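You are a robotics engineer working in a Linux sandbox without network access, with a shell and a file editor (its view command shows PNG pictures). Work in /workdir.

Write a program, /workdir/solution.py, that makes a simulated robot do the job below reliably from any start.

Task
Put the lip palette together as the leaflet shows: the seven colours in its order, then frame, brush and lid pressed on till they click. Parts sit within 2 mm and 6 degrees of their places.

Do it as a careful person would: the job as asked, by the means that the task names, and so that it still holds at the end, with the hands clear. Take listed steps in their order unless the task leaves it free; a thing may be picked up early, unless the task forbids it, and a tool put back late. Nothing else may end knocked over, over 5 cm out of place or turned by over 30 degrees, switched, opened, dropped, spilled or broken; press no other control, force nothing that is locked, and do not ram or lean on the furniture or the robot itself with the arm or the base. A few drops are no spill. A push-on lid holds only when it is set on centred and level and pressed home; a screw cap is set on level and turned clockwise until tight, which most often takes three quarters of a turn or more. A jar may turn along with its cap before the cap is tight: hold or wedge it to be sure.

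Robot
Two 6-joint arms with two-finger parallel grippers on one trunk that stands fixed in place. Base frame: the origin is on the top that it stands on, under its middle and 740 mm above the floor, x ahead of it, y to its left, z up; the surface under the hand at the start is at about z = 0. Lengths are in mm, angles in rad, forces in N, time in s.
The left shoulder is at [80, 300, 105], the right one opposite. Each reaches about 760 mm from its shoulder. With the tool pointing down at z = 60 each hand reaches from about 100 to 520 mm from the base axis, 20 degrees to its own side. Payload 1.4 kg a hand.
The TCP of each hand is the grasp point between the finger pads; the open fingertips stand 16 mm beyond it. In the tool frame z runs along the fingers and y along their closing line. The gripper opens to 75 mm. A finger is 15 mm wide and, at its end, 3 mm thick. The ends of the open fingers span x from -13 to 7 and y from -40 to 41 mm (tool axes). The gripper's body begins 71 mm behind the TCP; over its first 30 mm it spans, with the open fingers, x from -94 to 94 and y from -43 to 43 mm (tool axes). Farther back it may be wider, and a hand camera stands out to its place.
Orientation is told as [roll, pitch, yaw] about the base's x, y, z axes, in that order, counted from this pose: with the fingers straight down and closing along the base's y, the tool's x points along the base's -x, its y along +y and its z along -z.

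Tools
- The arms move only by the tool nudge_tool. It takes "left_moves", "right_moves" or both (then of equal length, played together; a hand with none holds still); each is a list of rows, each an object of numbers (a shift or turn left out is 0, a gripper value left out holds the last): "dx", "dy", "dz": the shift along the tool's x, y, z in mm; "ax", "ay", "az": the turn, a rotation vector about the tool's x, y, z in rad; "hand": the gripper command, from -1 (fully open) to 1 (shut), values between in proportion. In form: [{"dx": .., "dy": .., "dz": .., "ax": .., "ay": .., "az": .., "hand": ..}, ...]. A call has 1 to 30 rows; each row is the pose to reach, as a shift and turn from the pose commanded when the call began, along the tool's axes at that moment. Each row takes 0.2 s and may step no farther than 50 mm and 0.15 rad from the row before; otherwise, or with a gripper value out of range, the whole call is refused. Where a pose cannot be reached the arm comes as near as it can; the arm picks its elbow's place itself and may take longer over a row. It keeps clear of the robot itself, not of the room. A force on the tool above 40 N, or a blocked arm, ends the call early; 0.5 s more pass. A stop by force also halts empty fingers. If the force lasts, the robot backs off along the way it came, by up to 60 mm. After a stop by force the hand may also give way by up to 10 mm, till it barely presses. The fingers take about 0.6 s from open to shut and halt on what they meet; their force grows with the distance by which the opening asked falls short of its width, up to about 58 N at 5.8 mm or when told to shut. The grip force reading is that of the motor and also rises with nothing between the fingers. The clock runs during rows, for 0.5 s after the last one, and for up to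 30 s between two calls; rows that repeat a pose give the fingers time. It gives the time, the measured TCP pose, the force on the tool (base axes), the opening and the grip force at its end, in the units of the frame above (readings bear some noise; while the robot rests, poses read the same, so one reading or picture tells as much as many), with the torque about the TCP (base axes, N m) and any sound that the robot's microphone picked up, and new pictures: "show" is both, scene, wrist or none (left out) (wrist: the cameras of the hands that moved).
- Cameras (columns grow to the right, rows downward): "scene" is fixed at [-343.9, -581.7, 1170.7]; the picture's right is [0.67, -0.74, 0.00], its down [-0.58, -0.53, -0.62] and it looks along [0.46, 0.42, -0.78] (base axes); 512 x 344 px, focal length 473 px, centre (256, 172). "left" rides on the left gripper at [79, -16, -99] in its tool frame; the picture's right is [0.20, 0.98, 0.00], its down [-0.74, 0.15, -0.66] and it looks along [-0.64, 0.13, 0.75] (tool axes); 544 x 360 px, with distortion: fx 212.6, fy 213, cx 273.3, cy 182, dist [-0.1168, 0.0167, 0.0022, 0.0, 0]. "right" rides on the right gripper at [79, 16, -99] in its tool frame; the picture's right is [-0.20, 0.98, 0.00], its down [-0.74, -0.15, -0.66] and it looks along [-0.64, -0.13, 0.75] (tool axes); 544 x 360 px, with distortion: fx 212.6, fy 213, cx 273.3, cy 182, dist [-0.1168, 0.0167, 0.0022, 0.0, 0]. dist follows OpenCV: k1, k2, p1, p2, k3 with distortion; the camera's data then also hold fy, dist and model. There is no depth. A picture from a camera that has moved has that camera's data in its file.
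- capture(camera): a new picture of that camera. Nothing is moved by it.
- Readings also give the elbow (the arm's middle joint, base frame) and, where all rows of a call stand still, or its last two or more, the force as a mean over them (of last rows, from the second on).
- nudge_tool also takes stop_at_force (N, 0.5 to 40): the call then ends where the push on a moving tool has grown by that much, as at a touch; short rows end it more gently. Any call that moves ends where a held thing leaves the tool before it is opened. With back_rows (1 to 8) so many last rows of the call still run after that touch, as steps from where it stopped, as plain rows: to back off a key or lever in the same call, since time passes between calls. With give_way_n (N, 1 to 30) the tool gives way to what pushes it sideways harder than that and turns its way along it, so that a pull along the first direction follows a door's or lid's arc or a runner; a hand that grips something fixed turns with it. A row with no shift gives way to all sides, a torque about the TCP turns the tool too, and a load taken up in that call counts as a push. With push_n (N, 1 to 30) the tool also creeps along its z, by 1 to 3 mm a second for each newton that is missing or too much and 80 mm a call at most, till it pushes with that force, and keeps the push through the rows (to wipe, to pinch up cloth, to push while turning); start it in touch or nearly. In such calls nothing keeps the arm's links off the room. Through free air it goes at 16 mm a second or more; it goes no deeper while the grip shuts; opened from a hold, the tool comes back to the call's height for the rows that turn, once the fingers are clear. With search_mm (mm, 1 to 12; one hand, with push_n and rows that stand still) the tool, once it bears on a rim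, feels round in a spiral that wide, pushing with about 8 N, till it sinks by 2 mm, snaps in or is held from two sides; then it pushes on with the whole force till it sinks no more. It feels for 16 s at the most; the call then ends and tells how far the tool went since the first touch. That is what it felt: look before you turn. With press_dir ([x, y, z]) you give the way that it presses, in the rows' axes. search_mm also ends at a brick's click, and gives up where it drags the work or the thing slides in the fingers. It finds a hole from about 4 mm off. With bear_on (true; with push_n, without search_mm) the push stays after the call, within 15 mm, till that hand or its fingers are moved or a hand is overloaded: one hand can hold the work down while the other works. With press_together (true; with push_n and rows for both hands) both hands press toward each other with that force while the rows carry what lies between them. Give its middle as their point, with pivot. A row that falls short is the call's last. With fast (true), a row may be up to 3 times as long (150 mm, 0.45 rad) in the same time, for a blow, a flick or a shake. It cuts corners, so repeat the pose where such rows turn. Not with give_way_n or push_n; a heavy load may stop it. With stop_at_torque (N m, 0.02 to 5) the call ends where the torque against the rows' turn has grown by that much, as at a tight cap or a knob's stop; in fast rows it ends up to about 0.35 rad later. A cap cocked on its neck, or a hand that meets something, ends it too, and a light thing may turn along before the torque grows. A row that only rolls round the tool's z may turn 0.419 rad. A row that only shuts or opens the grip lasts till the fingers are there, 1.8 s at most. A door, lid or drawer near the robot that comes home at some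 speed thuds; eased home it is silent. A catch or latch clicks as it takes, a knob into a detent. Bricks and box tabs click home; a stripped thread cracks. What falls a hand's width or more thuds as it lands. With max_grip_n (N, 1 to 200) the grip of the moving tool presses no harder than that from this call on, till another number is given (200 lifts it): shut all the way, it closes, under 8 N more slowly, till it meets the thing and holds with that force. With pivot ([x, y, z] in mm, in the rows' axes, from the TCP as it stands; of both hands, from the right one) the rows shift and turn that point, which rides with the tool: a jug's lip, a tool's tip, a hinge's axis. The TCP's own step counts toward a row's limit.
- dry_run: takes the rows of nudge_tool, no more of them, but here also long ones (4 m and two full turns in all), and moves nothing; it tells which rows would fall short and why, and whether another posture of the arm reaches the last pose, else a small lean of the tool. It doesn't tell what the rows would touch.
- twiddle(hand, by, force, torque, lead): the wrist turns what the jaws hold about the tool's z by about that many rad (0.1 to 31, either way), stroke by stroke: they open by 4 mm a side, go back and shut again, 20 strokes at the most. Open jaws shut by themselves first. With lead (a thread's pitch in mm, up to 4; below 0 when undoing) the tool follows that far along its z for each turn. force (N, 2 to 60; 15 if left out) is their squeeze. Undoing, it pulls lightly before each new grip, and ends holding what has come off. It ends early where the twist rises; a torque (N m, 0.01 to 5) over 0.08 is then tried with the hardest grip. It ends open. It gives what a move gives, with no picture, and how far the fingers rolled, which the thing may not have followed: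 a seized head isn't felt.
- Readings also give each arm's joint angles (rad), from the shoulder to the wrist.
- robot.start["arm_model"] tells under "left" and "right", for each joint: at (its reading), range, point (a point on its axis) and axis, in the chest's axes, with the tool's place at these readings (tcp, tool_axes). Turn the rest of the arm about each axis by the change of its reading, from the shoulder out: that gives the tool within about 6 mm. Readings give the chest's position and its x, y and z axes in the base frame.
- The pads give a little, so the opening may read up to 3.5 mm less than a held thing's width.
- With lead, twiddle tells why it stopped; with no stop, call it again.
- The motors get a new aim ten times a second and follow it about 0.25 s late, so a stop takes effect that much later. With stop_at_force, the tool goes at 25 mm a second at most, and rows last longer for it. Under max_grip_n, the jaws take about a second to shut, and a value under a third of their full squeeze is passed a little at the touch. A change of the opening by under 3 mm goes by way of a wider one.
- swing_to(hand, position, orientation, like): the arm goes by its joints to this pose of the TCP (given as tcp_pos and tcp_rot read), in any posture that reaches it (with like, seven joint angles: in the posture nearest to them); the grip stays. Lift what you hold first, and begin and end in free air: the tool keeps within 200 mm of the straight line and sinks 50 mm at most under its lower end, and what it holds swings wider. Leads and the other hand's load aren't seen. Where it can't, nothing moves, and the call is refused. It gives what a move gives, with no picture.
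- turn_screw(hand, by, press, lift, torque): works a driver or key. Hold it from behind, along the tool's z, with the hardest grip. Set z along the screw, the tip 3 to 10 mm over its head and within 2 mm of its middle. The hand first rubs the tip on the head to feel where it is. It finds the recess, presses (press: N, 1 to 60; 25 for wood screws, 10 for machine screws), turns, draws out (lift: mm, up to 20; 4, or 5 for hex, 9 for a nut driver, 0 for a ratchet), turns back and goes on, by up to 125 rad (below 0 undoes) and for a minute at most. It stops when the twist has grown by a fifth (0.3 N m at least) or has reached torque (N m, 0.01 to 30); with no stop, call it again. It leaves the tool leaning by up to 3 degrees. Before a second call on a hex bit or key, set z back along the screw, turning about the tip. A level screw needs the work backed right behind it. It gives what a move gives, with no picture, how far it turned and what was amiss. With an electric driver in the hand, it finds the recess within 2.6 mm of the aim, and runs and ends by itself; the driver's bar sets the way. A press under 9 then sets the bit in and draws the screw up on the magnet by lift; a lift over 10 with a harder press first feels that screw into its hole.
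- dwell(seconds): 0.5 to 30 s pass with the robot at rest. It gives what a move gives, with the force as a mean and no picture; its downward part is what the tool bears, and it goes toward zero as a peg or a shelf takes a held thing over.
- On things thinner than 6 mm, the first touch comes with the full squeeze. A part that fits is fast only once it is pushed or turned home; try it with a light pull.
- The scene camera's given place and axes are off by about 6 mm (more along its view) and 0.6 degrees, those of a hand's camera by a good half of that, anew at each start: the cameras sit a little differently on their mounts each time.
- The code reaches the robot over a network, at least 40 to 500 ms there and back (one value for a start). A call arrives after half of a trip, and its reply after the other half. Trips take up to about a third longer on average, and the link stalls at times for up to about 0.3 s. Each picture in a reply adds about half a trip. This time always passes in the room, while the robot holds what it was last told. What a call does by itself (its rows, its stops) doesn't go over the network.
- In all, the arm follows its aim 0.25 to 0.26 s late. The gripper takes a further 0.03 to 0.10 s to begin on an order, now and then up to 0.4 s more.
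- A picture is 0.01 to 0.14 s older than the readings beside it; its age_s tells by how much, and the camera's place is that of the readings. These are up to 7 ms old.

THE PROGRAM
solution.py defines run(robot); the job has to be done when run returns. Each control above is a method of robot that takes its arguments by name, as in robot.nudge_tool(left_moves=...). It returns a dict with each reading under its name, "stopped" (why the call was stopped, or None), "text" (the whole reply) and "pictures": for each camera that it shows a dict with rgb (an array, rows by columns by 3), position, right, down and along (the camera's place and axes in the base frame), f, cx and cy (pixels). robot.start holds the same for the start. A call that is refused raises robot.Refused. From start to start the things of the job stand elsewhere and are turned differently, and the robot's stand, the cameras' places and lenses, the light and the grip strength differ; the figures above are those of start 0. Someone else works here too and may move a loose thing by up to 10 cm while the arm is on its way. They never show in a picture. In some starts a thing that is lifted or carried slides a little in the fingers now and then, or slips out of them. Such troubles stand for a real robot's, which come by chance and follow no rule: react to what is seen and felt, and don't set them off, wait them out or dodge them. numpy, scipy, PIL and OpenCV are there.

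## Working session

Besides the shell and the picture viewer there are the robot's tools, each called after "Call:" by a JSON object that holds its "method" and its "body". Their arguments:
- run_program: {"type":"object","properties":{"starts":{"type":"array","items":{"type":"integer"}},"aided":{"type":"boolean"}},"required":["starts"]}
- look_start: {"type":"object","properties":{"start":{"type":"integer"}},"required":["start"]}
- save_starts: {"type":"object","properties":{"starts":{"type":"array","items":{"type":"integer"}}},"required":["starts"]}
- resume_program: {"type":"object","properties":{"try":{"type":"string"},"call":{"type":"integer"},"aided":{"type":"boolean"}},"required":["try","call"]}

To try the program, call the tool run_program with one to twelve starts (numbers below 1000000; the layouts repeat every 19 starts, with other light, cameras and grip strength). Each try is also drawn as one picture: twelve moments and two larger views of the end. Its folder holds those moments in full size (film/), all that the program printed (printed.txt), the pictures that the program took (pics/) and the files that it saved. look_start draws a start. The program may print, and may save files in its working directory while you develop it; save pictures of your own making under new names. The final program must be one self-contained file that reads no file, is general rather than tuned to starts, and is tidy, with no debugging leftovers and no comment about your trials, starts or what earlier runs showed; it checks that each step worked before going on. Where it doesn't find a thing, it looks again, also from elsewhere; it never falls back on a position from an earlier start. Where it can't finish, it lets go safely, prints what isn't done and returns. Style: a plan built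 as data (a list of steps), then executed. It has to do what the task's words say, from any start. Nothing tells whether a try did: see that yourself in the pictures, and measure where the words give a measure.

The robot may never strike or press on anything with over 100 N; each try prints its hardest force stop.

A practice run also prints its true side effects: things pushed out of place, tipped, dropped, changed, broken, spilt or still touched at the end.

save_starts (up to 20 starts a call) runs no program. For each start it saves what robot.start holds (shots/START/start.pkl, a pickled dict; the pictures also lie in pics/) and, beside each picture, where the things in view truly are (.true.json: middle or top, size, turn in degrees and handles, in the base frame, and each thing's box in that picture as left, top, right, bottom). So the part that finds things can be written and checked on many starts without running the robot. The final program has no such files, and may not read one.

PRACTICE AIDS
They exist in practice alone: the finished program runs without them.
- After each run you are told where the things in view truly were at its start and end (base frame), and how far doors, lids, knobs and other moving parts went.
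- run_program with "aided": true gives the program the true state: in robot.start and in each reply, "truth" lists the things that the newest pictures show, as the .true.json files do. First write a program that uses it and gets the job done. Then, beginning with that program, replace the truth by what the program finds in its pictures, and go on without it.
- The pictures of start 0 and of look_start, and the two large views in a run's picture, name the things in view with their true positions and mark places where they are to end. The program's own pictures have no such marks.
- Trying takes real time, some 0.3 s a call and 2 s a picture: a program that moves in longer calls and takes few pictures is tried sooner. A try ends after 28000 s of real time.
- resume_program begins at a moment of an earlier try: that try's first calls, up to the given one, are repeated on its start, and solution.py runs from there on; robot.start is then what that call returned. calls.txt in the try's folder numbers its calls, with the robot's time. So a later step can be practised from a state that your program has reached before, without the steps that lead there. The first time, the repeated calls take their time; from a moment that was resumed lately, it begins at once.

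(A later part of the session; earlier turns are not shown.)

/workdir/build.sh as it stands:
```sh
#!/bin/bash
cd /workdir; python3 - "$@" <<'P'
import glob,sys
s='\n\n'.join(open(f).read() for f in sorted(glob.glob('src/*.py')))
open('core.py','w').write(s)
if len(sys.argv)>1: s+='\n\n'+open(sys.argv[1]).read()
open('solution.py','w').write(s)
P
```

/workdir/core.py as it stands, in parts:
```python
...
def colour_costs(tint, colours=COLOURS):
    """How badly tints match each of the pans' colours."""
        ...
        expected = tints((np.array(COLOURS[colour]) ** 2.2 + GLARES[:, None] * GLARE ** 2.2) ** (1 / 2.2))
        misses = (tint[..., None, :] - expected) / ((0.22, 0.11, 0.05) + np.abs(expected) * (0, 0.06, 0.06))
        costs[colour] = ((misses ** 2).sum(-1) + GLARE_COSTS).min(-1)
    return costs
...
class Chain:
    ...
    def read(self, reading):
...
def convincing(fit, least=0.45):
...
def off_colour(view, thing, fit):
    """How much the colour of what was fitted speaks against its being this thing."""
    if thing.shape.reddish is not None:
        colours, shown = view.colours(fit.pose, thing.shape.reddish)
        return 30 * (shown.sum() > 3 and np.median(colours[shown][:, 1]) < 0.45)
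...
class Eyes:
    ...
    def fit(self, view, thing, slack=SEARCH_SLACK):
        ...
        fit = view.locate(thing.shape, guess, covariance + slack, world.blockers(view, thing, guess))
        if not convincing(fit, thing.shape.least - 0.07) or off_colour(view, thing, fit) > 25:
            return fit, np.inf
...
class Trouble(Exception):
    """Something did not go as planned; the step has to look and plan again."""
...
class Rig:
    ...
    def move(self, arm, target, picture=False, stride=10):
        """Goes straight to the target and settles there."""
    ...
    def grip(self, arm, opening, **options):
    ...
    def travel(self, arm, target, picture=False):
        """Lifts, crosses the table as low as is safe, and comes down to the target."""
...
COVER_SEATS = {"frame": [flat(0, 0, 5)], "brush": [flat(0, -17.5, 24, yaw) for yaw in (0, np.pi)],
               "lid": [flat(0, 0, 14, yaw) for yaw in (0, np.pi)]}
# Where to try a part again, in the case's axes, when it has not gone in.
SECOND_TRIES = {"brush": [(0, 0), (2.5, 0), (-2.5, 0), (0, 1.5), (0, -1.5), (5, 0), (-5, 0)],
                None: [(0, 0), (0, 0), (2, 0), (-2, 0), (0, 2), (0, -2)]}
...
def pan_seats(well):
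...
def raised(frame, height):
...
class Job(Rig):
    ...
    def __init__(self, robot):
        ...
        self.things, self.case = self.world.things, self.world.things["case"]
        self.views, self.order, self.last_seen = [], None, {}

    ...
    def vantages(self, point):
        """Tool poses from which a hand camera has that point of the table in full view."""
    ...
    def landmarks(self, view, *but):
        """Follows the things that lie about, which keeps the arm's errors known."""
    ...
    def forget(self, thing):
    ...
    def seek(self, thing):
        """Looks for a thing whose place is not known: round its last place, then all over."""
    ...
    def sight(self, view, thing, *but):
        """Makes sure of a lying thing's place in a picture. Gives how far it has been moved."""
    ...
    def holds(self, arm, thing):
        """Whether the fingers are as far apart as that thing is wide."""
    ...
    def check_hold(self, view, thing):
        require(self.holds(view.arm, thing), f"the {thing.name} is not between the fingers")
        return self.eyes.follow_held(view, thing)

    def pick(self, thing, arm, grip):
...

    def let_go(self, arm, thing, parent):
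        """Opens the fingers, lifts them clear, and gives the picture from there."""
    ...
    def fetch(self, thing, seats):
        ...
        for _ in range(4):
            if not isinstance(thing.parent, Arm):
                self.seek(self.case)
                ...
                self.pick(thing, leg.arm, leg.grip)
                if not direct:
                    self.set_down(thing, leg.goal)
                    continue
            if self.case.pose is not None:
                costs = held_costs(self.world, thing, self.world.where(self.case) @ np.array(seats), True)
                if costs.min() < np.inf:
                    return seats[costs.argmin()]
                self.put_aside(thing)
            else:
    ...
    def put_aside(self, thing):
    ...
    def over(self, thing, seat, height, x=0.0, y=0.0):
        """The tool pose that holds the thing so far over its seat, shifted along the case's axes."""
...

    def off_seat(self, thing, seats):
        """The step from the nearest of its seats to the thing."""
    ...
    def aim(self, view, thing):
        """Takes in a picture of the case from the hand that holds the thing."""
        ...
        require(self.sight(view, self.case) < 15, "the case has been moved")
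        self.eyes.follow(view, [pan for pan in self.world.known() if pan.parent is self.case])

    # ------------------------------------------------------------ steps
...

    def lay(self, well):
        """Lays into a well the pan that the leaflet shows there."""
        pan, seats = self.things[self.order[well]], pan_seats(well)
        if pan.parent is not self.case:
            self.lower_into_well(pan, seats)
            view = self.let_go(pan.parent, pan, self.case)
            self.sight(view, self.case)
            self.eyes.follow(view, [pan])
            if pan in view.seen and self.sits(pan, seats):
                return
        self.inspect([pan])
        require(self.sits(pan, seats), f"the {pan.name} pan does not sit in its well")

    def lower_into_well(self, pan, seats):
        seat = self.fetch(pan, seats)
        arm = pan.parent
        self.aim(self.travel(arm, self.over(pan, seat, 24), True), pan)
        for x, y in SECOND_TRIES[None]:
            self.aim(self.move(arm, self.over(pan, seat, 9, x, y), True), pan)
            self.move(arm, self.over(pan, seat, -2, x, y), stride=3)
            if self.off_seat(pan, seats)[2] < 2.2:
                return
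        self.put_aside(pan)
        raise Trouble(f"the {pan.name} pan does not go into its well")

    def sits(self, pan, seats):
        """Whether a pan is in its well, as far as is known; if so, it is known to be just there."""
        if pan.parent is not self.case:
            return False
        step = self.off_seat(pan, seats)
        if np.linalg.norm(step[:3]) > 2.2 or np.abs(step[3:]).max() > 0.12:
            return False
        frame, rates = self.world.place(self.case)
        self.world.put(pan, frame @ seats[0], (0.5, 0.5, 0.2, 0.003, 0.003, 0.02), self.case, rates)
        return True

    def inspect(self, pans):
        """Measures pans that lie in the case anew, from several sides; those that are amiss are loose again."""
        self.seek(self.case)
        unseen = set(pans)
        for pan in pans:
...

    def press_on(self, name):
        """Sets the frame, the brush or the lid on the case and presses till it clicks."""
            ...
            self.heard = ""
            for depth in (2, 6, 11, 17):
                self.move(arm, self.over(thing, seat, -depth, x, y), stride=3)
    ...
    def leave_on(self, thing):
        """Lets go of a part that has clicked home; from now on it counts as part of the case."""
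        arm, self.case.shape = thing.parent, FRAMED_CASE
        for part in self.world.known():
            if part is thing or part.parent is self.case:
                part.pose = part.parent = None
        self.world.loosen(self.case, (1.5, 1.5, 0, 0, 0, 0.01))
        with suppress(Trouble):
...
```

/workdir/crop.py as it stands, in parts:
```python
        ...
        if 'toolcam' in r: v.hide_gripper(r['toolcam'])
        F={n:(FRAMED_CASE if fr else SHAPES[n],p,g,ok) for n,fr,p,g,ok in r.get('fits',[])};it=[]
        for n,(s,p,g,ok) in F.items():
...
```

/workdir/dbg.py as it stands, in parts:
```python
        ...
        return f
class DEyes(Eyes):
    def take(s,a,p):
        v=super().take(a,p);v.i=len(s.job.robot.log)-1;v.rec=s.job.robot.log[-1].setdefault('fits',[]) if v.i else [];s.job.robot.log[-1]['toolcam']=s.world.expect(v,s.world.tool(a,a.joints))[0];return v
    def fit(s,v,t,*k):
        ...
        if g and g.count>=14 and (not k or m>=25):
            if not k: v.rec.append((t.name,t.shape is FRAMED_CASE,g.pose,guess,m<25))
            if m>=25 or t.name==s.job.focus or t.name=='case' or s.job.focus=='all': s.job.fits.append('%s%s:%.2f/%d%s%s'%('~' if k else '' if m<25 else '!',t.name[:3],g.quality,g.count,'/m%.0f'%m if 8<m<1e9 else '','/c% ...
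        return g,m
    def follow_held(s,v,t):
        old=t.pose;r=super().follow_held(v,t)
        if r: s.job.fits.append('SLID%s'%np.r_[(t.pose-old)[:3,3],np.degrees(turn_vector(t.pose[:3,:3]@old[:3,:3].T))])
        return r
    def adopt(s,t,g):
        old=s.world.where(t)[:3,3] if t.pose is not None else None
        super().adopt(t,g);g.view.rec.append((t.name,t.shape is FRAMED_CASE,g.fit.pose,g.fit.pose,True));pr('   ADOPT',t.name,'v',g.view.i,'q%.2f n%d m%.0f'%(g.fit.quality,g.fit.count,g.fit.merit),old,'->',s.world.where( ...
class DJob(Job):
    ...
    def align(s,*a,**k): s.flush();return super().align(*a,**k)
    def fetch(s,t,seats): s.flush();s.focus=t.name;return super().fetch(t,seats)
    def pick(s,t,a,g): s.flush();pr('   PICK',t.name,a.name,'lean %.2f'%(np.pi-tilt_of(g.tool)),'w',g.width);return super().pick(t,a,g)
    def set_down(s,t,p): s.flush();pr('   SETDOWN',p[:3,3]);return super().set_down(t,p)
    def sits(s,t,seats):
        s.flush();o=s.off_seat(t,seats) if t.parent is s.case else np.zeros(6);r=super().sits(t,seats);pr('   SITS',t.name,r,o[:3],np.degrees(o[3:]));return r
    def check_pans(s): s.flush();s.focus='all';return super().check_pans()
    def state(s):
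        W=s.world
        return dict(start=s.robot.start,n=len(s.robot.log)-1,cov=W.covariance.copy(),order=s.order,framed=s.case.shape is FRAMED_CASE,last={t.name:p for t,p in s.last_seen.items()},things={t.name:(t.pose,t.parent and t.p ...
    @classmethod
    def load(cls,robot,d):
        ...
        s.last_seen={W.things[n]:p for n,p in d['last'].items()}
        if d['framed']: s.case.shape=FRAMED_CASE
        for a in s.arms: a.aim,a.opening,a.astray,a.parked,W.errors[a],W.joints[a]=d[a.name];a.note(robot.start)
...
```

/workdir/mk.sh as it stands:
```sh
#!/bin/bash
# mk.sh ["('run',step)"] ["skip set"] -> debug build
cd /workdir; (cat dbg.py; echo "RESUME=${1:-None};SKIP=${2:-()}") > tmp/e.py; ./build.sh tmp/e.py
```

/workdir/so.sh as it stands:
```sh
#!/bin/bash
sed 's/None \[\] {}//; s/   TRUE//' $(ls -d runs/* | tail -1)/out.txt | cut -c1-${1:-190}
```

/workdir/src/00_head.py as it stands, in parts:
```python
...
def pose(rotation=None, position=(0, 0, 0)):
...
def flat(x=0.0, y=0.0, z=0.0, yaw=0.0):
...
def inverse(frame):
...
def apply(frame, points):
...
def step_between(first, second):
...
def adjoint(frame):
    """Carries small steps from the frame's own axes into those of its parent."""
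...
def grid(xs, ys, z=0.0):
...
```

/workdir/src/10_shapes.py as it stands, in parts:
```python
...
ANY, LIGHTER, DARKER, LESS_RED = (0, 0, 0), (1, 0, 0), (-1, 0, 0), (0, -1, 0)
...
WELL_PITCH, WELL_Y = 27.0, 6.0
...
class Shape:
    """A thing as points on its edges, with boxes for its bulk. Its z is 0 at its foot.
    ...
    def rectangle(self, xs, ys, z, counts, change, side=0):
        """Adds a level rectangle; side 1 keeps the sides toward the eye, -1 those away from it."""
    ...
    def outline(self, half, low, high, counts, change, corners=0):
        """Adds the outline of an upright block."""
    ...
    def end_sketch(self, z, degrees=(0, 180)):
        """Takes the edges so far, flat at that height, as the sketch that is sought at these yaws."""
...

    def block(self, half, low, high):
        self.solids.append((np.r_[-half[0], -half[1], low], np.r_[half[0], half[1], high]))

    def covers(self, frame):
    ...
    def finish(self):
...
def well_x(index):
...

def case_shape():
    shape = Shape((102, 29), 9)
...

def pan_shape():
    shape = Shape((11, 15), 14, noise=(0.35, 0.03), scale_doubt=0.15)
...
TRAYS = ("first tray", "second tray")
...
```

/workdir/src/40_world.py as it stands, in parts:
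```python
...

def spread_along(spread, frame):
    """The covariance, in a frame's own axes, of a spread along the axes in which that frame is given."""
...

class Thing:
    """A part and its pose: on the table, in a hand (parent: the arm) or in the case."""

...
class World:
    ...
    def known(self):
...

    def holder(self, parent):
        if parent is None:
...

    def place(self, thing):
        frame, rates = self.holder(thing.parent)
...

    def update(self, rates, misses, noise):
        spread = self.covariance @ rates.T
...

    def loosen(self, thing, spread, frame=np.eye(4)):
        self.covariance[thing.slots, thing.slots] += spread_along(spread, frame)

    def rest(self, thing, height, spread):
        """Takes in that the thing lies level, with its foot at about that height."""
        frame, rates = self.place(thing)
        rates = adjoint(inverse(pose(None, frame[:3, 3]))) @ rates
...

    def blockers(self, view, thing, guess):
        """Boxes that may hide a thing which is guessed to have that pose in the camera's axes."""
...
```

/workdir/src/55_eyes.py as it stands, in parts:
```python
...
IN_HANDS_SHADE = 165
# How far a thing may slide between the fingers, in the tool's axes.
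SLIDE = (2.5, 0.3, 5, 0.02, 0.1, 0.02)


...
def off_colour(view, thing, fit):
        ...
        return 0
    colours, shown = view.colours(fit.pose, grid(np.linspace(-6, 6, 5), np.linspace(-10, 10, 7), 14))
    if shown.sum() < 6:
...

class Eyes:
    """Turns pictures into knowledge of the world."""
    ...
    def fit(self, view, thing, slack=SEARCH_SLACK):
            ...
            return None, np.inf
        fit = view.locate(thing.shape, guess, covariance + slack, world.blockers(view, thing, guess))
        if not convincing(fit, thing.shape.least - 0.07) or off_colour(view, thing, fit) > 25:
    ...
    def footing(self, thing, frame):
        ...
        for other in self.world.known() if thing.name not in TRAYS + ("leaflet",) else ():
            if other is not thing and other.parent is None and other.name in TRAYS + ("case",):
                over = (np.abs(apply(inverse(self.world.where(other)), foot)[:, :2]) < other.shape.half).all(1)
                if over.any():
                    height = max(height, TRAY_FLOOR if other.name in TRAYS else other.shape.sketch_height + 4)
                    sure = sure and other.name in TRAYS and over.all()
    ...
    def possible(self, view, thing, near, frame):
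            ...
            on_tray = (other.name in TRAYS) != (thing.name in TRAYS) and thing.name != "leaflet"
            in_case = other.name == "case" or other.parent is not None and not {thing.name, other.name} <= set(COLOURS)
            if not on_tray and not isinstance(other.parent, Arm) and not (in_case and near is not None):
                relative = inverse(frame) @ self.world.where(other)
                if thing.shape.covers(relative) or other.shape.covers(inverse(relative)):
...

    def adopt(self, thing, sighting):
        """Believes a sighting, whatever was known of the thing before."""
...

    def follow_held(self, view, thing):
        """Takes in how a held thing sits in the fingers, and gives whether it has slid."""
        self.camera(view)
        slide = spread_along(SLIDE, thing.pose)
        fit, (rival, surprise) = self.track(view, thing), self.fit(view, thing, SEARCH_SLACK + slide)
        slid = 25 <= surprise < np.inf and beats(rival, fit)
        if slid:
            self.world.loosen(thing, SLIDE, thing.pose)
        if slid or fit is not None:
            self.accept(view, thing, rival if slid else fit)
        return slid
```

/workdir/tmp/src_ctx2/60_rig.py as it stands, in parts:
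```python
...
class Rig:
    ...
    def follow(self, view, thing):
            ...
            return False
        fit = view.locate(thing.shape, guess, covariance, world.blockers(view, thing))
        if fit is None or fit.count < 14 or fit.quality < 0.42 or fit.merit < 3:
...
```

```bash
cd /workdir && cat > ed.py <<'E'
def sub(f,a,b):
    f=[p for p in __import__('glob').glob('/workdir/src/%s*'%f)][0] if not f.endswith('.py') else f
    s=open(f).read();assert s.count(a)==1,(f,a,s.count(a));open(f,'w').write(s.replace(a,b))
def between(f,a,b,new):
    f=[p for p in __import__('glob').glob('/workdir/src/%s*'%f)][0] if not f.endswith('.py') else f
    s=open(f).read();assert s.count(a)==1,(f,a,s.count(a));i=s.index(a);j=s.index(b,i+1) if b else len(s);open(f,'w').write(s[:i]+new+s[j:])
E
python3 - <<'E'
from ed import *
sub('10','''    def block(self, half, low, high):
        self.solids.append((np.r_[-half[0], -half[1], low], np.r_[half[0], half[1], high]))
''','''    def block(self, half, low, high, middle=(0, 0)):
        self.solids.append((np.r_[np.subtract(middle, half), low], np.r_[np.add(middle, half), high]))
''')
between('10','def case_shape():','def pan_shape','''def case_shape(filled=()):
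    """The open case, with pans in these wells."""
    shape = Shape((102, 29), 19 if filled else 9)
    shape.outline((102, 29), 2, 4.1, (20, 6), LIGHTER)
    shape.end_sketch(5)
    shape.rectangle((-97.8, 97.8), (-25, 25), 9, (20, 6), DARKER)
    shape.rectangle((-92, 92), (-22, -14), 9, (24, 3), LESS_RED)
    for well, x in enumerate(map(well_x, range(7))):
        if well in filled:
            shape.rectangle((x - 8.6, x + 8.6), (WELL_Y - 12.6, WELL_Y + 12.6), 19, (3, 6), ANY, -1)
            shape.block((11.5, 15.5), 9, 14.5, (x, WELL_Y))
            shape.block((8.4, 12.4), 14, 18.4, (x, WELL_Y))
        else:
            shape.rectangle((x - 12.7, x + 12.7), (-10.85, 22.35), 9.5, (3, 4), LIGHTER, 1)
            shape.rectangle((x - 12.7, x + 12.7), (-10.85, 22.35), 8.5, (3, 4), LIGHTER, -1)
    shape.block((97.5, 24.8), 0, 8)
    shape.mistakes.append(flat(yaw=np.pi))
    shape.least = 0.45
    return shape.finish()


''')
sub('25','''        misses = (tint[..., None, :] - expected) / ((0.22, 0.11, 0.05) + np.abs(expected) * (0, 0.06, 0.06))
''','''        spread = (0.22, 0.11, 0.04) + np.abs(expected) @ np.array([[0, 0, 0], [0, 0.07, 0.02], [0, 0, 0.06]])
        misses = (tint[..., None, :] - expected) / spread
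''')
between('40','    def blockers(self','','''    def blockers(self, view, thing):
        """Boxes that may hide a thing, each with its pose in the camera's axes."""
        back = inverse(self.camera(view.arm, view.joints)[0])
        return [(back @ self.where(other), low - (2.5, 2.5, 0), high + 2.5)
                for other in self.known() if other is not thing for low, high in other.shape.solids]
''')
between('40','    def holder(self','    def place(','''    def holder(self, arm):
        return self.tool(arm, self.joints[arm]) if arm else (np.eye(4), np.zeros((6, self.size)))

''')
between('40','def spread_along','class Thing','')
between('40','    def loosen(self','    def rest(','''    def loosen(self, thing, spread, frame=np.eye(4)):
        """Makes a pose less sure, along the thing's own axes or those in which it stands as that frame."""
        back = adjoint(pose(frame[:3, :3].T))
        self.covariance[thing.slots, thing.slots] += back @ np.diag(np.square(spread)) @ back.T

''')
sub('40','on the table, in a hand (parent: the arm) or in the case.','on the table, or in a hand (its parent is then the arm).')
s=open('src/55_eyes.py').read().replace('world.blockers(view, thing, guess)','world.blockers(view, thing)');open('src/55_eyes.py','w').write(s)
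sub('55','''# How far a thing may slide between the fingers, in the tool's axes.
SLIDE = (2.5, 0.3, 5, 0.02, 0.1, 0.02)
''','''PAN_TOP = grid(np.linspace(-6, 6, 5), np.linspace(-10, 10, 7), 14)
# How far a held thing may creep between two pictures, and how far it may slide.
CREEP, SLIDE = (0.1, 0.1, 0.6, 0, 0.005, 0), (0.8, 0.8, 5, 0.02, 0.1, 0.02)
''')
sub('55','view.colours(fit.pose, grid(np.linspace(-6, 6, 5), np.linspace(-10, 10, 7), 14))','view.colours(fit.pose, PAN_TOP)')
sub('55','''class Eyes:''','''def shows_pan(view, frame, colour):
    """Whether the top of a pan of that colour shows at a pose given in the camera's axes."""
    colours, shown = view.colours(frame, PAN_TOP)
    if shown.mean() < 0.8 or np.linalg.norm(frame[:3, 3]) > 300:
        return False
    costs = colour_costs(np.median(colours[shown], 0))
    return (colours[shown][:, 1] > 0.42).mean() > 0.85 and costs[colour] < min(min(costs.values()) + 2, 30)


class Eyes:''')
between('55','    def follow_held','','''    def follow_held(self, view, thing):
        """Takes in how a held thing sits in the fingers; it may have slid."""
        self.camera(view)
        self.world.loosen(thing, CREEP)
        fit, surprise = self.fit(view, thing)
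        rival, rival_surprise = self.fit(view, thing, np.diag(SLIDE) ** 2 + SEARCH_SLACK)
        if rival_surprise < np.inf and (surprise == np.inf or beats(rival, fit)):
            fit, surprise = rival, rival_surprise
        if surprise < np.inf:
            self.world.loosen(thing, np.multiply(SLIDE, surprise > 9))
            self.accept(view, thing, fit)
''')
between('55','            in_case = other','                relative','''            on_case = other.name == "case" and near is not None
            if not (on_tray or on_case or other.parent):
''')
sub('55',"if other is not thing and other.parent is None and other.name in TRAYS + (\"case\",):","if other is not thing and other.name in TRAYS + (\"case\",):")
sub('55',"other.shape.sketch_height + 4)","9)")
sub('70','''        return self.eyes.follow_held(view, thing)
''','''        self.eyes.follow_held(view, thing)
''')
between('70','    def let_go','    def fetch','''    def let_go(self, arm):
        """Opens the fingers, lifts them clear, and gives the picture from there."""
        self.grip(arm, min(arm.width + 13, 75))
        return self.move(arm, raised(self.tool(arm), 28), True)

    def set_down(self, thing, spot):
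        arm = thing.parent
        view = self.travel(arm, raised(spot @ inverse(thing.pose), 24), True)
        self.landmarks(view)
        self.check_hold(view, thing)
        self.move(arm, raised(spot @ inverse(thing.pose), -5), stride=3)
        self.world.hand_over(thing, None, (1.5, 1.5, 3, 0.1, 0.1, 0.04))
        self.world.rest(thing, spot[2, 3], 0.5)
        self.sight(self.let_go(arm), thing)

''')
sub('70','''                if not direct:
                    self.set_down(thing, leg.goal)
                    continue
''','''                if not direct:
                    self.set_down(thing, leg.goal)
                    continue
''')
sub('70','''                if costs.min() < np.inf:
                    return seats[costs.argmin()]
''','''                if costs.min() < np.inf and self.world.doubt(thing) < 1.5:
                    return seats[costs.argmin()]
''')
sub('40','''    def update(self''','''    def doubt(self, thing):
        """How unsure a thing's place is, sideways."""
        return np.sqrt(np.diag(self.covariance)[thing.slots][:2].max())

    def update(self''')
sub('70','''        self.eyes.follow(view, [pan for pan in self.world.known() if pan.parent is self.case])
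''','')
between('70','    def lay(self','    def press_on','''    def lay(self, well):
        """Lays into a well the pan that the leaflet shows there."""
        pan, views = self.things[self.order[well]], []
        if well not in self.filled:
            arm = self.lower_into_well(pan, pan_seats(well))
            self.forget(pan)
            self.fill(self.filled | {well})
            views.append(self.let_go(arm))
        self.check_wells({well}, views)

    def lower_into_well(self, pan, seats):
        """Lowers a pan till its height tells that it is in, and gives the arm that holds it."""
        seat = self.fetch(pan, seats)
        arm = pan.parent
        self.aim(self.travel(arm, self.over(pan, seat, 24), True), pan)
        for x, y in SECOND_TRIES[None]:
            self.aim(self.move(arm, self.over(pan, seat, 9, x, y), True), pan)
            self.move(arm, self.over(pan, seat, -2.5, x, y), stride=3)
            if self.over_seat(pan, seat) < 2 and self.holds(arm, pan):
                return arm
        self.put_aside(pan)
        raise Trouble(f"the {pan.name} pan does not go into its well")

    def fill(self, wells):
        """From now on the pans in these wells count as part of the case."""
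        self.filled, self.case.shape = wells, case_shape(wells)

    def check_wells(self, wells, views=()):
        """Makes sure that each of these wells shows its colour; one that does not counts as empty."""
        self.seek(self.case)
        middle = apply(self.world.where(self.case), (well_x(np.mean(list(wells))), WELL_Y, 0))
        for view in chain(views, islice(filter(None, starmap(self.glance, self.vantages(middle))), 3)):
            if self.case not in view.seen:
                self.sight(view, self.case)
            case = self.world.expect(view, self.world.place(self.case))[0]
            wells = {well for well in wells if not shows_pan(view, case @ pan_seats(well)[0], self.order[well])}
            if not wells:
                return
        self.fill(self.filled - wells)
        raise Trouble(f"the {self.order[min(wells)]} pan does not sit in its well")

    def check_pans(self):
        """Looks the row of pans over before it is covered."""
        for well in sorted(set(range(7)) - self.filled):
            self.lay(well)
        self.check_wells(self.filled)

''')
between('70','    def off_seat','    def aim','''    def over_seat(self, thing, seat):
        """How high the thing is over its seat."""
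        return self.world.where(thing)[2, 3] - (self.world.where(self.case) @ seat)[2, 3]

''')
between('70','        arm, self.case.shape = thing.parent','        self.world.loosen(self.case','''        arm, self.case.shape = thing.parent, FRAMED_CASE
        self.forget(thing)
''')
sub('70','self.views, self.order, self.last_seen = [], None, {}','self.views, self.order, self.last_seen, self.filled = [], None, {}, set()')
sub('70','if not isinstance(thing.parent, Arm):','if thing.parent is None:')
between('dbg.py','    def follow_held','    def adopt(','''    def follow_held(s,v,t):
        old=t.pose;super().follow_held(v,t);d=step_between(old,t.pose)
        if np.linalg.norm(d[:3])>.8 or np.linalg.norm(d[3:])>.02: s.job.fits.append('SLID%s'%np.r_[d[:3],np.degrees(d[3:])])
''')
between('dbg.py','    def sits(','    def check_pans','''    def over_seat(s,t,seat): r=super().over_seat(t,seat);s.fits.append('OVER%.1f'%r);return r
''')
sub('dbg.py',"order=s.order,framed","order=s.order,filled=s.filled,framed")
sub('dbg.py',"        if d['framed']","        s.fill(d.get('filled',set()))\n        if d['framed']")
sub('dbg.py',"or t.name=='case' or s.job.focus=='all'","or t.name=='case'")
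sub('dbg.py',"v.rec.append((t.name,t.shape is FRAMED_CASE,g.pose,guess,m<25))","v.rec.append((t.name,s.kind(t),g.pose,guess,m<25))")
sub('dbg.py',"g.view.rec.append((t.name,t.shape is FRAMED_CASE,","g.view.rec.append((t.name,s.kind(t),")
sub('dbg.py',"class DEyes(Eyes):\n","class DEyes(Eyes):\n    def kind(s,t): return t.name=='case' and (t.shape is FRAMED_CASE or set(s.job.filled))\n")
sub('crop.py',"FRAMED_CASE if fr else SHAPES[n]","FRAMED_CASE if fr is True else case_shape(fr) if fr else SHAPES[n]")
E
grep -n "parent" src/*.py | grep -v "^src/40"
./mk.sh "('018_start0',2)" && python3 -c "import solution"
```

```text
src/00_head.py:65:    """Carries small steps from the frame's own axes into those of its parent."""
src/50_plan.py:45:        if thing not in ignore and thing.parent not in ignore:
src/50_plan.py:85:    costs = reach_cost(world, thing.parent, tools, 0.01) + crowd_cost(world, tools, thing.parent.width, ignore)
src/55_eyes.py:122:            if not (on_tray or on_case or other.parent):
src/60_rig.py:48:        return next((thing for thing in self.world.known() if thing.parent is arm), None)
src/70_job.py:53:                                if thing not in but and thing.parent is None])
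src/70_job.py:66:        thing.pose = thing.parent = None
src/70_job.py:125:        arm = thing.parent
src/70_job.py:137:            if thing.parent is None:
src/70_job.py:219:        arm = pan.parent
src/70_job.py:257:        arm = thing.parent
src/70_job.py:275:        arm, self.case.shape = thing.parent, FRAMED_CASE
```

Call:
{"method": "resume_program", "body": {"try": "018_start0", "call": 19, "aided": true}}

```text
start 0: the program ran to its end; ended at 571 s after 129 calls; force stops 0; side effects: none; picture: runs/020_start0/film.png
truly, at the start (base frame, mm): palette case middle [209.0, -54.0, 5.0], turned -76.0 degrees; beige colour pan middle [297.0, 76.0, 7.0], turned -106.0 degrees; gold colour pan middle [376.0, 403.0, 7.0], turned -178.0 degrees; orange colour pan middle [173.0, 171.0, 7.0], turned 100.0 degrees; pink colour pan middle [247.0, 303.0, 12.0], turned -124.0 degrees; red colour pan middle [371.0, 328.0, 12.0], turned 93.0 degrees; purple colour pan middle [427.0, 168.0, 12.0], turned 134.0 degrees; brown colour pan middle [343.0, 185.0, 12.0], turned -1.0 degrees; palette frame middle [275.0, -318.0, 15.0], turned -96.0 degrees; lip brush middle [438.0, -334.0, 19.0], turned -96.0 degrees; clear palette lid middle [364.0, -327.0, 13.0], turned -96.0 degrees; cover tray middle [351.0, -325.0, 10.0], turned -96.0 degrees; refill tray middle [345.0, 235.0, 5.0], turned -90.0 degrees; palette leaflet middle [595.0, 39.0, 133.0], turned -89.0 degrees
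truly, at the end (base frame, mm): palette case middle [209.0, -55.0, 5.0], turned -76.0 degrees; beige colour pan middle [195.0, 25.0, 12.0], turned -76.0 degrees; gold colour pan middle [201.0, -1.0, 12.0], turned 104.0 degrees; orange colour pan middle [208.0, -27.0, 12.0], turned 104.0 degrees; pink colour pan middle [214.0, -53.0, 12.0], turned 104.0 degrees; red colour pan middle [221.0, -80.0, 12.0], turned -76.0 degrees; purple colour pan middle [227.0, -105.0, 12.0], turned 104.0 degrees; brown colour pan middle [234.0, -132.0, 12.0], turned -76.0 degrees; palette frame middle [209.0, -55.0, 15.0], turned -76.0 degrees; lip brush middle [191.0, -59.0, 24.0], turned 105.0 degrees; clear palette lid middle [209.0, -55.0, 24.0], turned 104.0 degrees; cover tray middle [351.0, -325.0, 10.0], turned -96.0 degrees; refill tray middle [345.0, 235.0, 5.0], turned -90.0 degrees
The palette is put together.
```

```bash
cd /workdir && ./so.sh 200 | grep -E "OVER|SLID|>>|!|~" | head -40; ./so.sh 200 | sed -n '/step 9/,$p'
```

```text
30 l nu [194.9  24.5  26.2] Fz0 w29  OVER-0.4 | T [195  26   5] -76 t0 inC [-81.    5.8]
35 l nuP [375.4 404.8  36.5] Fz0 w46  !lea:0.43/22 gol:0.72/39 | T [376 403   0] -178 t0 d [-1.1  1.2 -0. ] 0.5
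38 l nuP [373.6 404.2  46.4] Fz-0 w29  gol:0.80/23 !lea:0.42/23 | T [375 402  25] -178 t0 d [-1.6  1.4  0.3] 0.7
42 l nu [200.2   0.4  26.1] Fz-0 w29  OVER-0.4 | T [202   0   5] 104 t0 inC [-54.1   6.3]
50 l nuP [206.6 -25.7  50.3] Fz-1 w29  !ora:0.44/25 SLID[ 0.2  0.  -2.5  0.   4.6 -0. ] cas:0.59/155 | T [208 -27  25] 104 t0 inC [-26.4   5.6] dC [-0.8 -0.5  0.8] 0.3
51 l nuP [208.6 -28.6  37.8] Fz-1 w29  ora:0.48/26 SLID[ 0.4 -0.1  0.4  0.   2.5 -0.2] cas:0.59/151 | T [209 -28  12] 103 t5 inC [-25.2   6.3] dC [-0.9 -0.3  2.1] 0.8
52 l nu [208.4 -28.3  29.6] Fz2 w29  OVER1.6 | T [209 -27   5] 104 t7 inC [-26.2   6.5]
64 l nu [214.6 -51.7  25.8] Fz0 w29  OVER-0.4 | T [215 -52   5] 104 t0 inC [-0.5  6.3]
76 l nu [221.4 -77.7  25. ] Fz-2 w29  OVER-0.9 | T [222 -79   5] -76 t2 inC [27.4  6.6]
86 l nu [ 226.6 -102.9   26.7] Fz-1 w29  OVER-0.1 | T [ 228 -104    5] 104 t1 inC [53.1  6.3]
96 l nu [ 234.7 -129.5   26.9] Fz-1 w29  OVER-0.1 | T [ 235 -131    6] -76 t0 inC [81.   6.6]
124 r nuP [190.4 -56.   63.3] Fz0 w7  !bru:0.73/35/c30 ~bru:0.77/35/c30 cas:0.65/122 | T [192 -60  49] 104 t13 inC [  1.7 -17.9] dC [-0.5 -0.3  1.4] -0.2
125 r nuP [190.5 -56.   47.3] Fz1 w7  !bru:0.62/35/c30 ~bru:0.68/35/c30 cas:0.60/110 | T [192 -59  33] 105 t13 inC [  0.7 -17.7] dC [-0.9 -0.5  1.6] -1.0
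>> The palette is put together.
== step 9 ('check_pans',) after call 98 t421 
99 l nu [391.2 468.4 115.2] Fz-1 w42  
100 l nu [209.4 590.4 129.3] Fz2 w42  
101 r nu [ 299.9 -150.4  124.7] Fz0 w75  
102 r nuP [200.3 -73.6 119.1] Fz0 w75  cas:0.72/208 
103 r nuP [226.8 -73.2 120.1] Fz-2 w75  cas:0.71/215 
== step 10 ('press_on', 'frame') after call 103 t451 
   PICK frame right lean 0.00 w 58.0
104 r nuP [ 272.9 -338.7   67.6] Fz-1 w75  fra:0.66/185 | T [ 275 -318    5] -96 t0 d [-0.5  0.8  0.2] 0.3
105 r nuP [ 272.3 -338.3   41.3] Fz0 w75  fra:0.66/182 | T [ 275 -318    5] -96 t0 d [-0.6  0.9  0.3] 0.3
106 r nu [ 271.9 -337.7   23.2] Fz-1 w75  | T [ 275 -318    5] -96 t0 d [-0.6  0.9  0.3] 0.3
107 r nu [ 272.  -338.3   23.4] Fz-1 w57  | T [ 275 -318    5] -96 t0 d [-1.   0.9  0.3] 0.4
108 r nuP [ 271.  -337.    48.4] Fz0 w57  fra:0.70/164 | T [ 274 -317   30] -96 t0 d [-1.   1.2  0.5] 0.2
109 r nuP [152.8 -89.1  47.2] Fz-1 w57  fra:0.70/162 cas:0.60/71 | T [149 -69  29] -76 t1 inC [  0.  -61.8] dC [-0.4 -0.6  0.4] -0.0
110 r nuP [152.8 -89.5  41.5] Fz-1 w57  fra:0.70/163 cas:0.58/89 | T [148 -70  24] -76 t1 inC [  0.8 -63.1] dC [-0.4  0.   0.1] -0.0
111 r nuP [212.8 -74.4  41.2] Fz-1 w57  fra:0.66/166 | T [209 -55  22] -76 t1 inC [ 1.  -0.2] dC [-0.7 -0.7  1.7] -0.0
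112 r nu [213.2 -74.5  24.1] Fz3 w57  | T [209 -54   5] -76 t2 inC [0. 0.] dC [ 0.3 -0.2  1.9] -0.1
113 r nu [213.5 -73.5  23.1] Fz5 w57  heard: snap | T [209 -54   5] -76 t2 inC [0. 0.]
114 r nu [212.9 -73.6  23.4] Fz-1 w57  | T [209 -54   5] -76 t1 inC [0. 0.]
115 r nu [213.1 -74.2  23.3] Fz-1 w71  | T [209 -54   5] -76 t0 inC [0. 0.]
116 r nu [212.6 -74.1  53.4] Fz0 w71  | T [209 -54   5] -76 t0 inC [0. 0.]
== step 11 ('press_on', 'brush') after call 116 t525 
   PICK brush right lean 0.00 w 8.0
117 r nu [ 398.2 -235.4   75.3] Fz0 w75  | T [ 438 -334   19] -96 t11 d [-1.2  2.   1.4] 0.4
118 r nuP [ 436.8 -332.6   78.1] Fz-0 w75  bru:0.74/60/m9 | T [ 438 -334   19] -96 t11 d [-1.1  1.7  1.3] 0.5
119 r nuP [ 436.6 -331.9   47.5] Fz0 w23  bru:0.71/60 | T [ 438 -334   19] -96 t11 d [-1.2  1.5  1.3] 0.5
120 r nu [ 435.2 -333.6   33.5] Fz0 w23  | T [ 438 -334   19] -96 t11 d [-1.2  1.5  1.3] 0.5
121 r nu [ 435.2 -333.8   33.9] Fz-0 w7  | T [ 436 -334   20] -96 t13 d [-0.6  1.6  0.3] 0.6
122 r nuP [ 435.1 -333.9   60.1] Fz0 w7  bru:0.83/35 | T [ 436 -334   46] -96 t13 d [-0.1  0.8  1.3] 0.1
123 r nu [237.  -80.5  63.2] Fz-1 w7  | T [238 -85  49] 70 t13 inC [37.1 20.6] dC [-2.1 -0.8  1.4] -0.6
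124 r nuP [190.4 -56.   63.3] Fz0 w7  !bru:0.73/35/c30 ~bru:0.77/35/c30 cas:0.65/122 | T [192 -60  49] 104 t13 inC [  1.7 -17.9] dC [-0.5 -0.3  1.4] -0.2
125 r nuP [190.5 -56.   47.3] Fz1 w7  !bru:0.62/35/c30 ~bru:0.68/35/c30 cas:0.60/110 | T [192 -59  33] 105 t13 inC [  0.7 -17.7] dC [-0.9 -0.5  1.6] -1.0
126 r nu [190.7 -55.5  38. ] Fz4 w7  heard: snap | T [192 -59  24] 105 t13 inC [  0.7 -17.7]
127 r nu [190.  -55.4  38.3] Fz0 w7  | T [192 -59  24] 105 t13 inC [  0.7 -17.7]
128 r nu [190.6 -55.7  38.2] Fz-0 w21  | T [192 -59  24] 105 t13 inC [  0.7 -17.7]
129 r nu [191.2 -56.2  66.7] Fz-2 w21  | T [192 -59  24] 105 t13 inC [  0.7 -17.7]
== step 12 ('press_on', 'lid') after call 129 t580 
   PICK lid right lean 0.00 w 58.0
130 r nu [ 342.7 -232.2   69.2] Fz-0 w75  | T [ 364 -327    5] -96 t0 d [-0.2  1.2 -0.1] 0.4
131 r nuP [ 366.6 -303.8   68.4] Fz-1 w75  lid:0.68/64 | T [ 364 -327    5] -96 t0 d [-0.4  1.4 -0.1] 0.4
132 r nuP [ 365.5 -305.3   42. ] Fz0 w75  lid:0.64/64 | T [ 364 -327    5] -96 t0 d [-0.5  1.5 -0.2] 0.4
133 r nu [ 365.4 -304.7   24.3] Fz1 w75  | T [ 364 -327    5] -96 t0 d [-0.5  1.5 -0.2] 0.4
134 r nu [ 365.8 -304.7   24.3] Fz0 w58  | T [ 365 -327    5] -96 t0 d [-1.3  1.5 -0.2] 0.3
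135 r nuP [ 364.7 -304.9   49.2] Fz-1 w58  lid:0.78/46 | T [ 363 -327   29] -96 t0 d [-0.4  1.1  0.7] 0.3
136 r nu [ 186.4 -104.5   61.7] Fz-1 w58  | T [194 -87  43] 74 t0 inC [ 28.4 -22.5] dC [-1.2 -1.2 -0.5] 0.5
137 r nuP [153.2 -88.8  58.8] Fz-1 w58  lid:0.66/48 cas:0.60/124 | T [149 -70  40] 105 t0 inC [  1.  -62.1] dC [ 0.2 -0.  -0.1] -1.0
138 r nuP [152.4 -87.8  51.6] Fz-1 w58  lid:0.64/47 cas:0.58/122 | T [149 -70  32] 104 t1 inC [  1.  -62.1] dC [-0.3 -0.3  1.2] 0.0
139 r nuP [212.6 -72.5  51.1] Fz-1 w58  lid:0.82/46 | T [209 -54  31] 104 t1 inC [0. 0.] dC [ 0.1 -0.2  1.4] 0.1
140 r nu [212.4 -73.6  35. ] Fz4 w58  | T [209 -55  15] 104 t1 inC [0. 0.] dC [ 1.2 -0.4  1.3] -0.0
141 r nu [212.6 -73.8  34.7] Fz6 w58  | T [209 -55  15] 104 t1 inC [0. 0.] dC [ 1.4 -0.3  1. ] -0.0
142 r nu [212.3 -73.7  33.2] Fz8 w58  | T [209 -55  15] 104 t1 inC [0. 0.] dC [ 1.2 -0.6 -0.5] 0.0
143 r nu [212.  -73.   32.5] Fz13 w58  heard: snap | T [208 -55  15] 104 t1 inC [-0.2 -1. ]
144 r nu [211.8 -73.2  33.4] Fz2 w58  | T [208 -55  15] 104 t1 inC [-0.2 -1. ]
145 r nu [211.8 -73.7  33.1] Fz2 w72  | T [209 -55  15] 104 t0 inC [0. 0.]
146 r nu [212.1 -73.1  62.5] Fz1 w72  | T [209 -55  15] 104 t0 inC [0. 0.]
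== step 13 ('withdraw',) after call 146 t674 
147 r nu [ 320.7 -474.9  118.2] Fz-2 w75  | T [209 -55  15] 104 t0 inC [0. 0.]
148 r nu [ 209.4 -590.5  131.2] Fz2 w75  | T [209 -55  15] 104 t0 inC [0. 0.]
>> The palette is put together.
end t685
```

View /workdir/runs/020_start0/film.png

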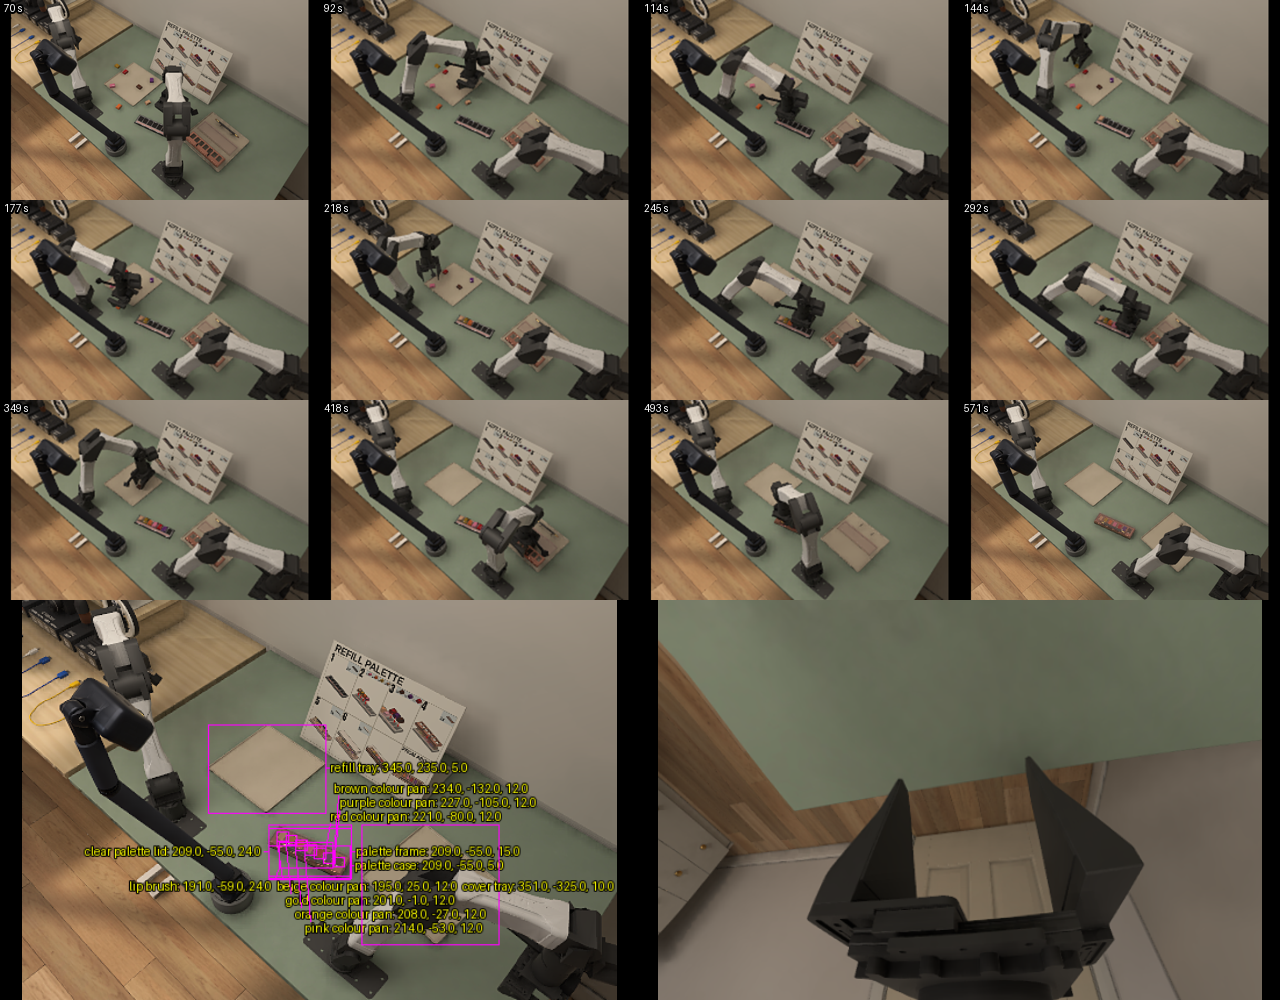

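```bash
cd /workdir; python3 crop.py 020 "[49,50,51]" orange 5 210,150,330,250 3; cp tmp/a.png tmp/b.png; python3 crop.py 020 "[118,122,125]" none 2.5 150,60,390,340 3; python3 - <<'E'
import cv2,numpy as np
a=cv2.imread('/workdir/tmp/a.png');b=cv2.imread('/workdir/tmp/b.png');cv2.imwrite('/workdir/tmp/a.png',np.vstack([b,a]))
E
```

```text
(no output)
```

View /workdir/tmp/a.png

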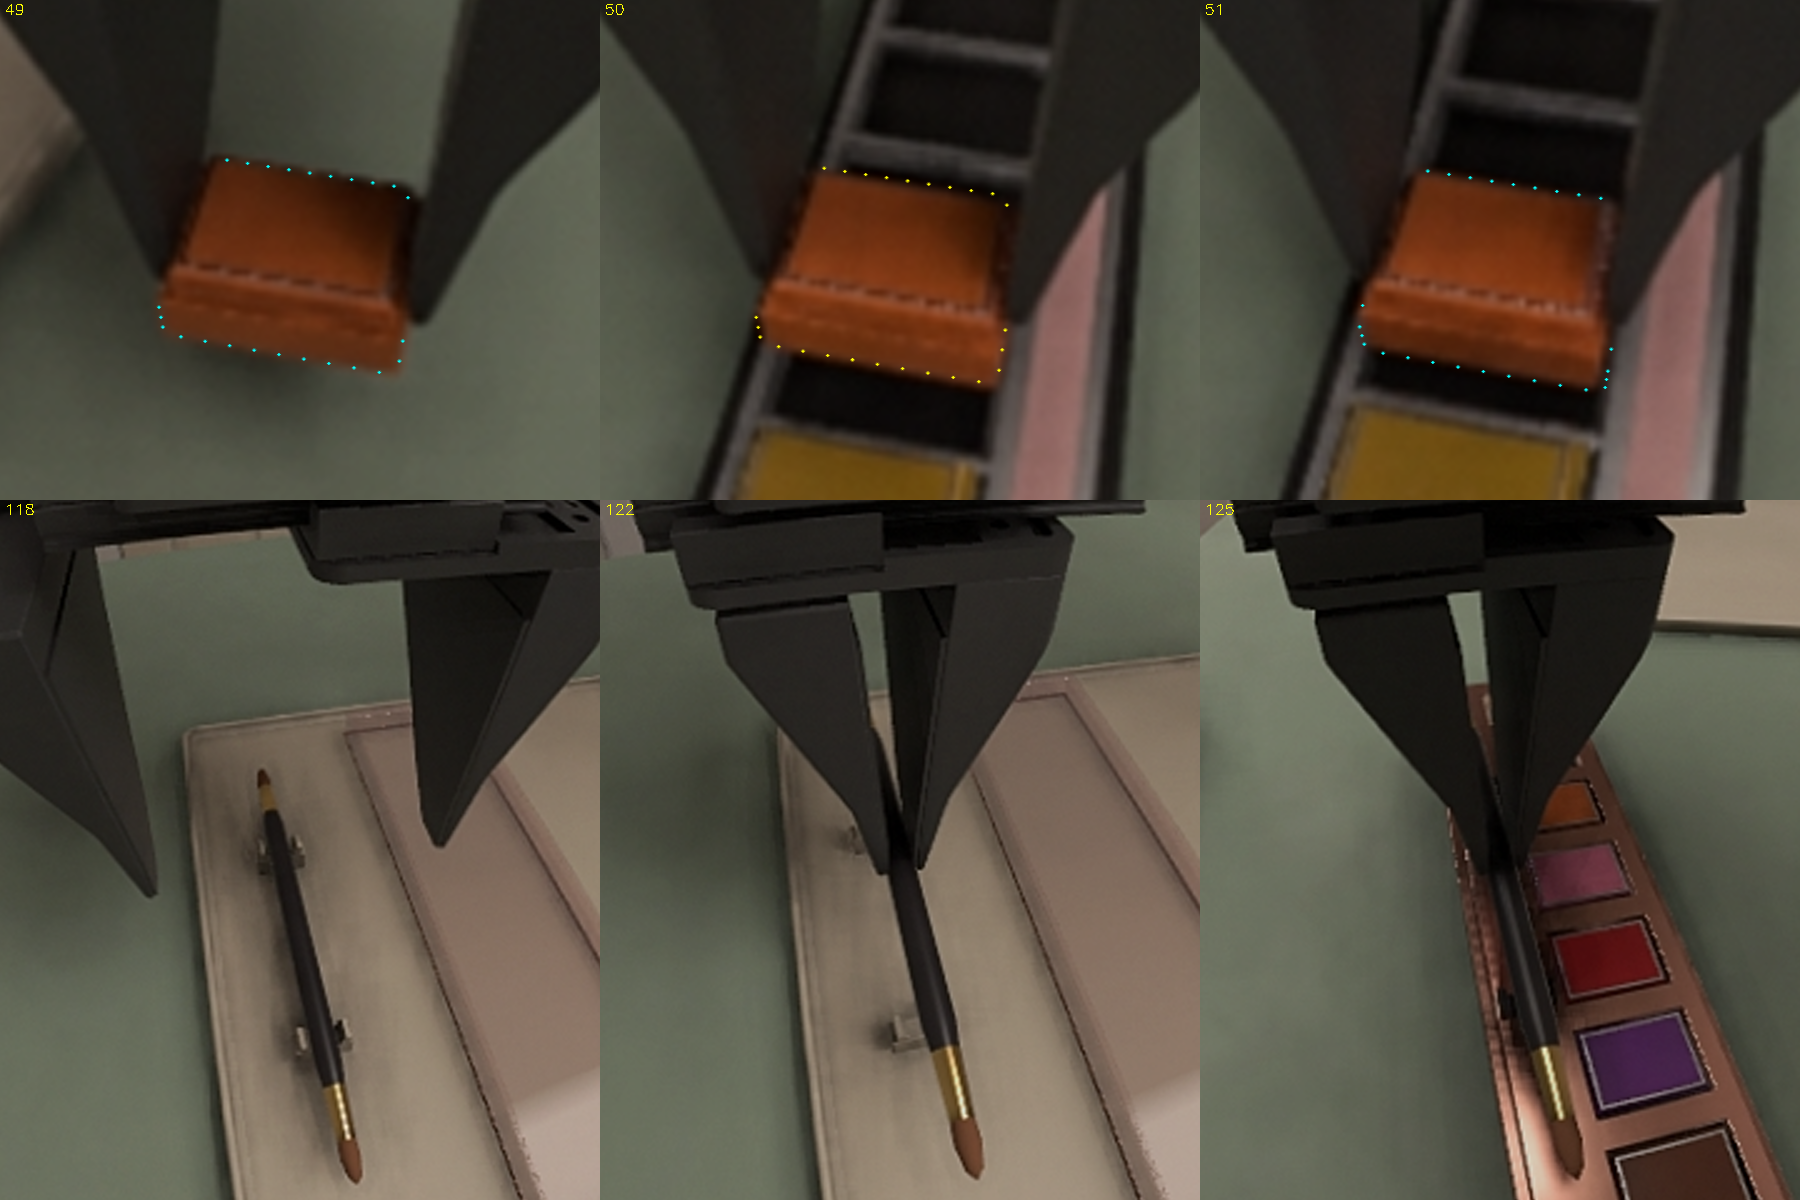

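```bash
cd /workdir && ls runs/020_start0; python3 - <<'E'
from ed import *
sub('55','''    if thing.shape.reddish is not None:
''','''    if thing.parent is not None:
        return 0
    if thing.shape.reddish is not None:
''')
sub('55',"convincing(fit, thing.shape.least - 0.07)","convincing(fit, 0.38 if thing.parent else thing.shape.least - 0.07)")
sub('55','''CREEP, SLIDE = (0.1, 0.1, 0.6, 0, 0.005, 0), (0.8, 0.8, 5, 0.02, 0.1, 0.02)''','''CREEP, SLIDE = (0.1, 0.1, 0.6, 0, 0.005, 0), (0.8, 0.8, 5, 0.02, 0.1, 0.02)
PAN_SLIDE = (0.6, 0.6, 5, 0.01, 0.01, 0.01)''')
sub('55','''        self.world.loosen(thing, CREEP)
''','''        self.world.loosen(thing, CREEP)
        slide = np.array(PAN_SLIDE if thing.name in COLOURS else SLIDE)
''')
sub('55',"np.diag(SLIDE) ** 2","np.diag(slide) ** 2")
sub('55',"np.multiply(SLIDE, surprise > 9)","slide * (surprise > 9)")
sub('70','"lid": [flat(0, 0, 14, yaw)','"lid": [flat(0, 0, 15, yaw)')
sub('70','for depth in (2, 6, 11, 17):','for depth in (2, 7, 13, 19, 25):')
E
cat > sm.py <<'E'
# sm.py runprefix : compact summary of each run dir
import glob,sys,re
for d in sorted(glob.glob('/workdir/runs/%s*'%sys.argv[1])):
    try: T=open(d+'/out.txt').read().split('\n')
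    except OSError: print(d,'no out.txt');continue
    o=[];step=0;call=0
    for l in T:
        m=re.match(r'(\d+) [lr] ',l)
        if m: call=int(m[1])
        if l.startswith('== step'): step=int(l.split()[2]);o.append('\n  [%d@%d]'%(step,call) if step in(2,9) else '[%d]'%step)
        elif l.startswith('>>'): o.append('\n    %d %s\n   '%(call,l[:140]))
        elif 'ADOPT' in l and step>0: o.append('ADOPT-%s@%d'%(l.split()[1],call))
        elif 'SETDOWN' in l: o.append('relay@%d'%call)
        elif 'PICK' in l and ' 0.00' not in l: o.append('lean'+l.split()[4])
        elif l.startswith(('end','Trace','  File')) or 'Error' in l: o.append(l[:120])
        if m:
            o+=re.findall(r'OVER(\S+)',l)
            for s in re.findall(r'SLID\[([^\]]*)\]',l): o.append('slid@%d(%s)'%(call,','.join(s.split()[i] for i in(0,2,4))))
            if 'heard' in l: o.append('%s@%d/%s'%(re.findall(r'heard: (\w+)',l)[0],call,re.findall(r'Fz(\S+)',l)[0]))
            if 'STOP' in l: o.append('STOP@%d'%call)
            if '!cas' in l and step>0: o.append('!cas@%d'%call)
    print(d.split('/')[-1],' '.join(o))
E
./mk.sh
```

```text
calls.txt
film
film.png
log.pkl
out.txt
pics
printed.txt
solution.py
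states.pkl
```

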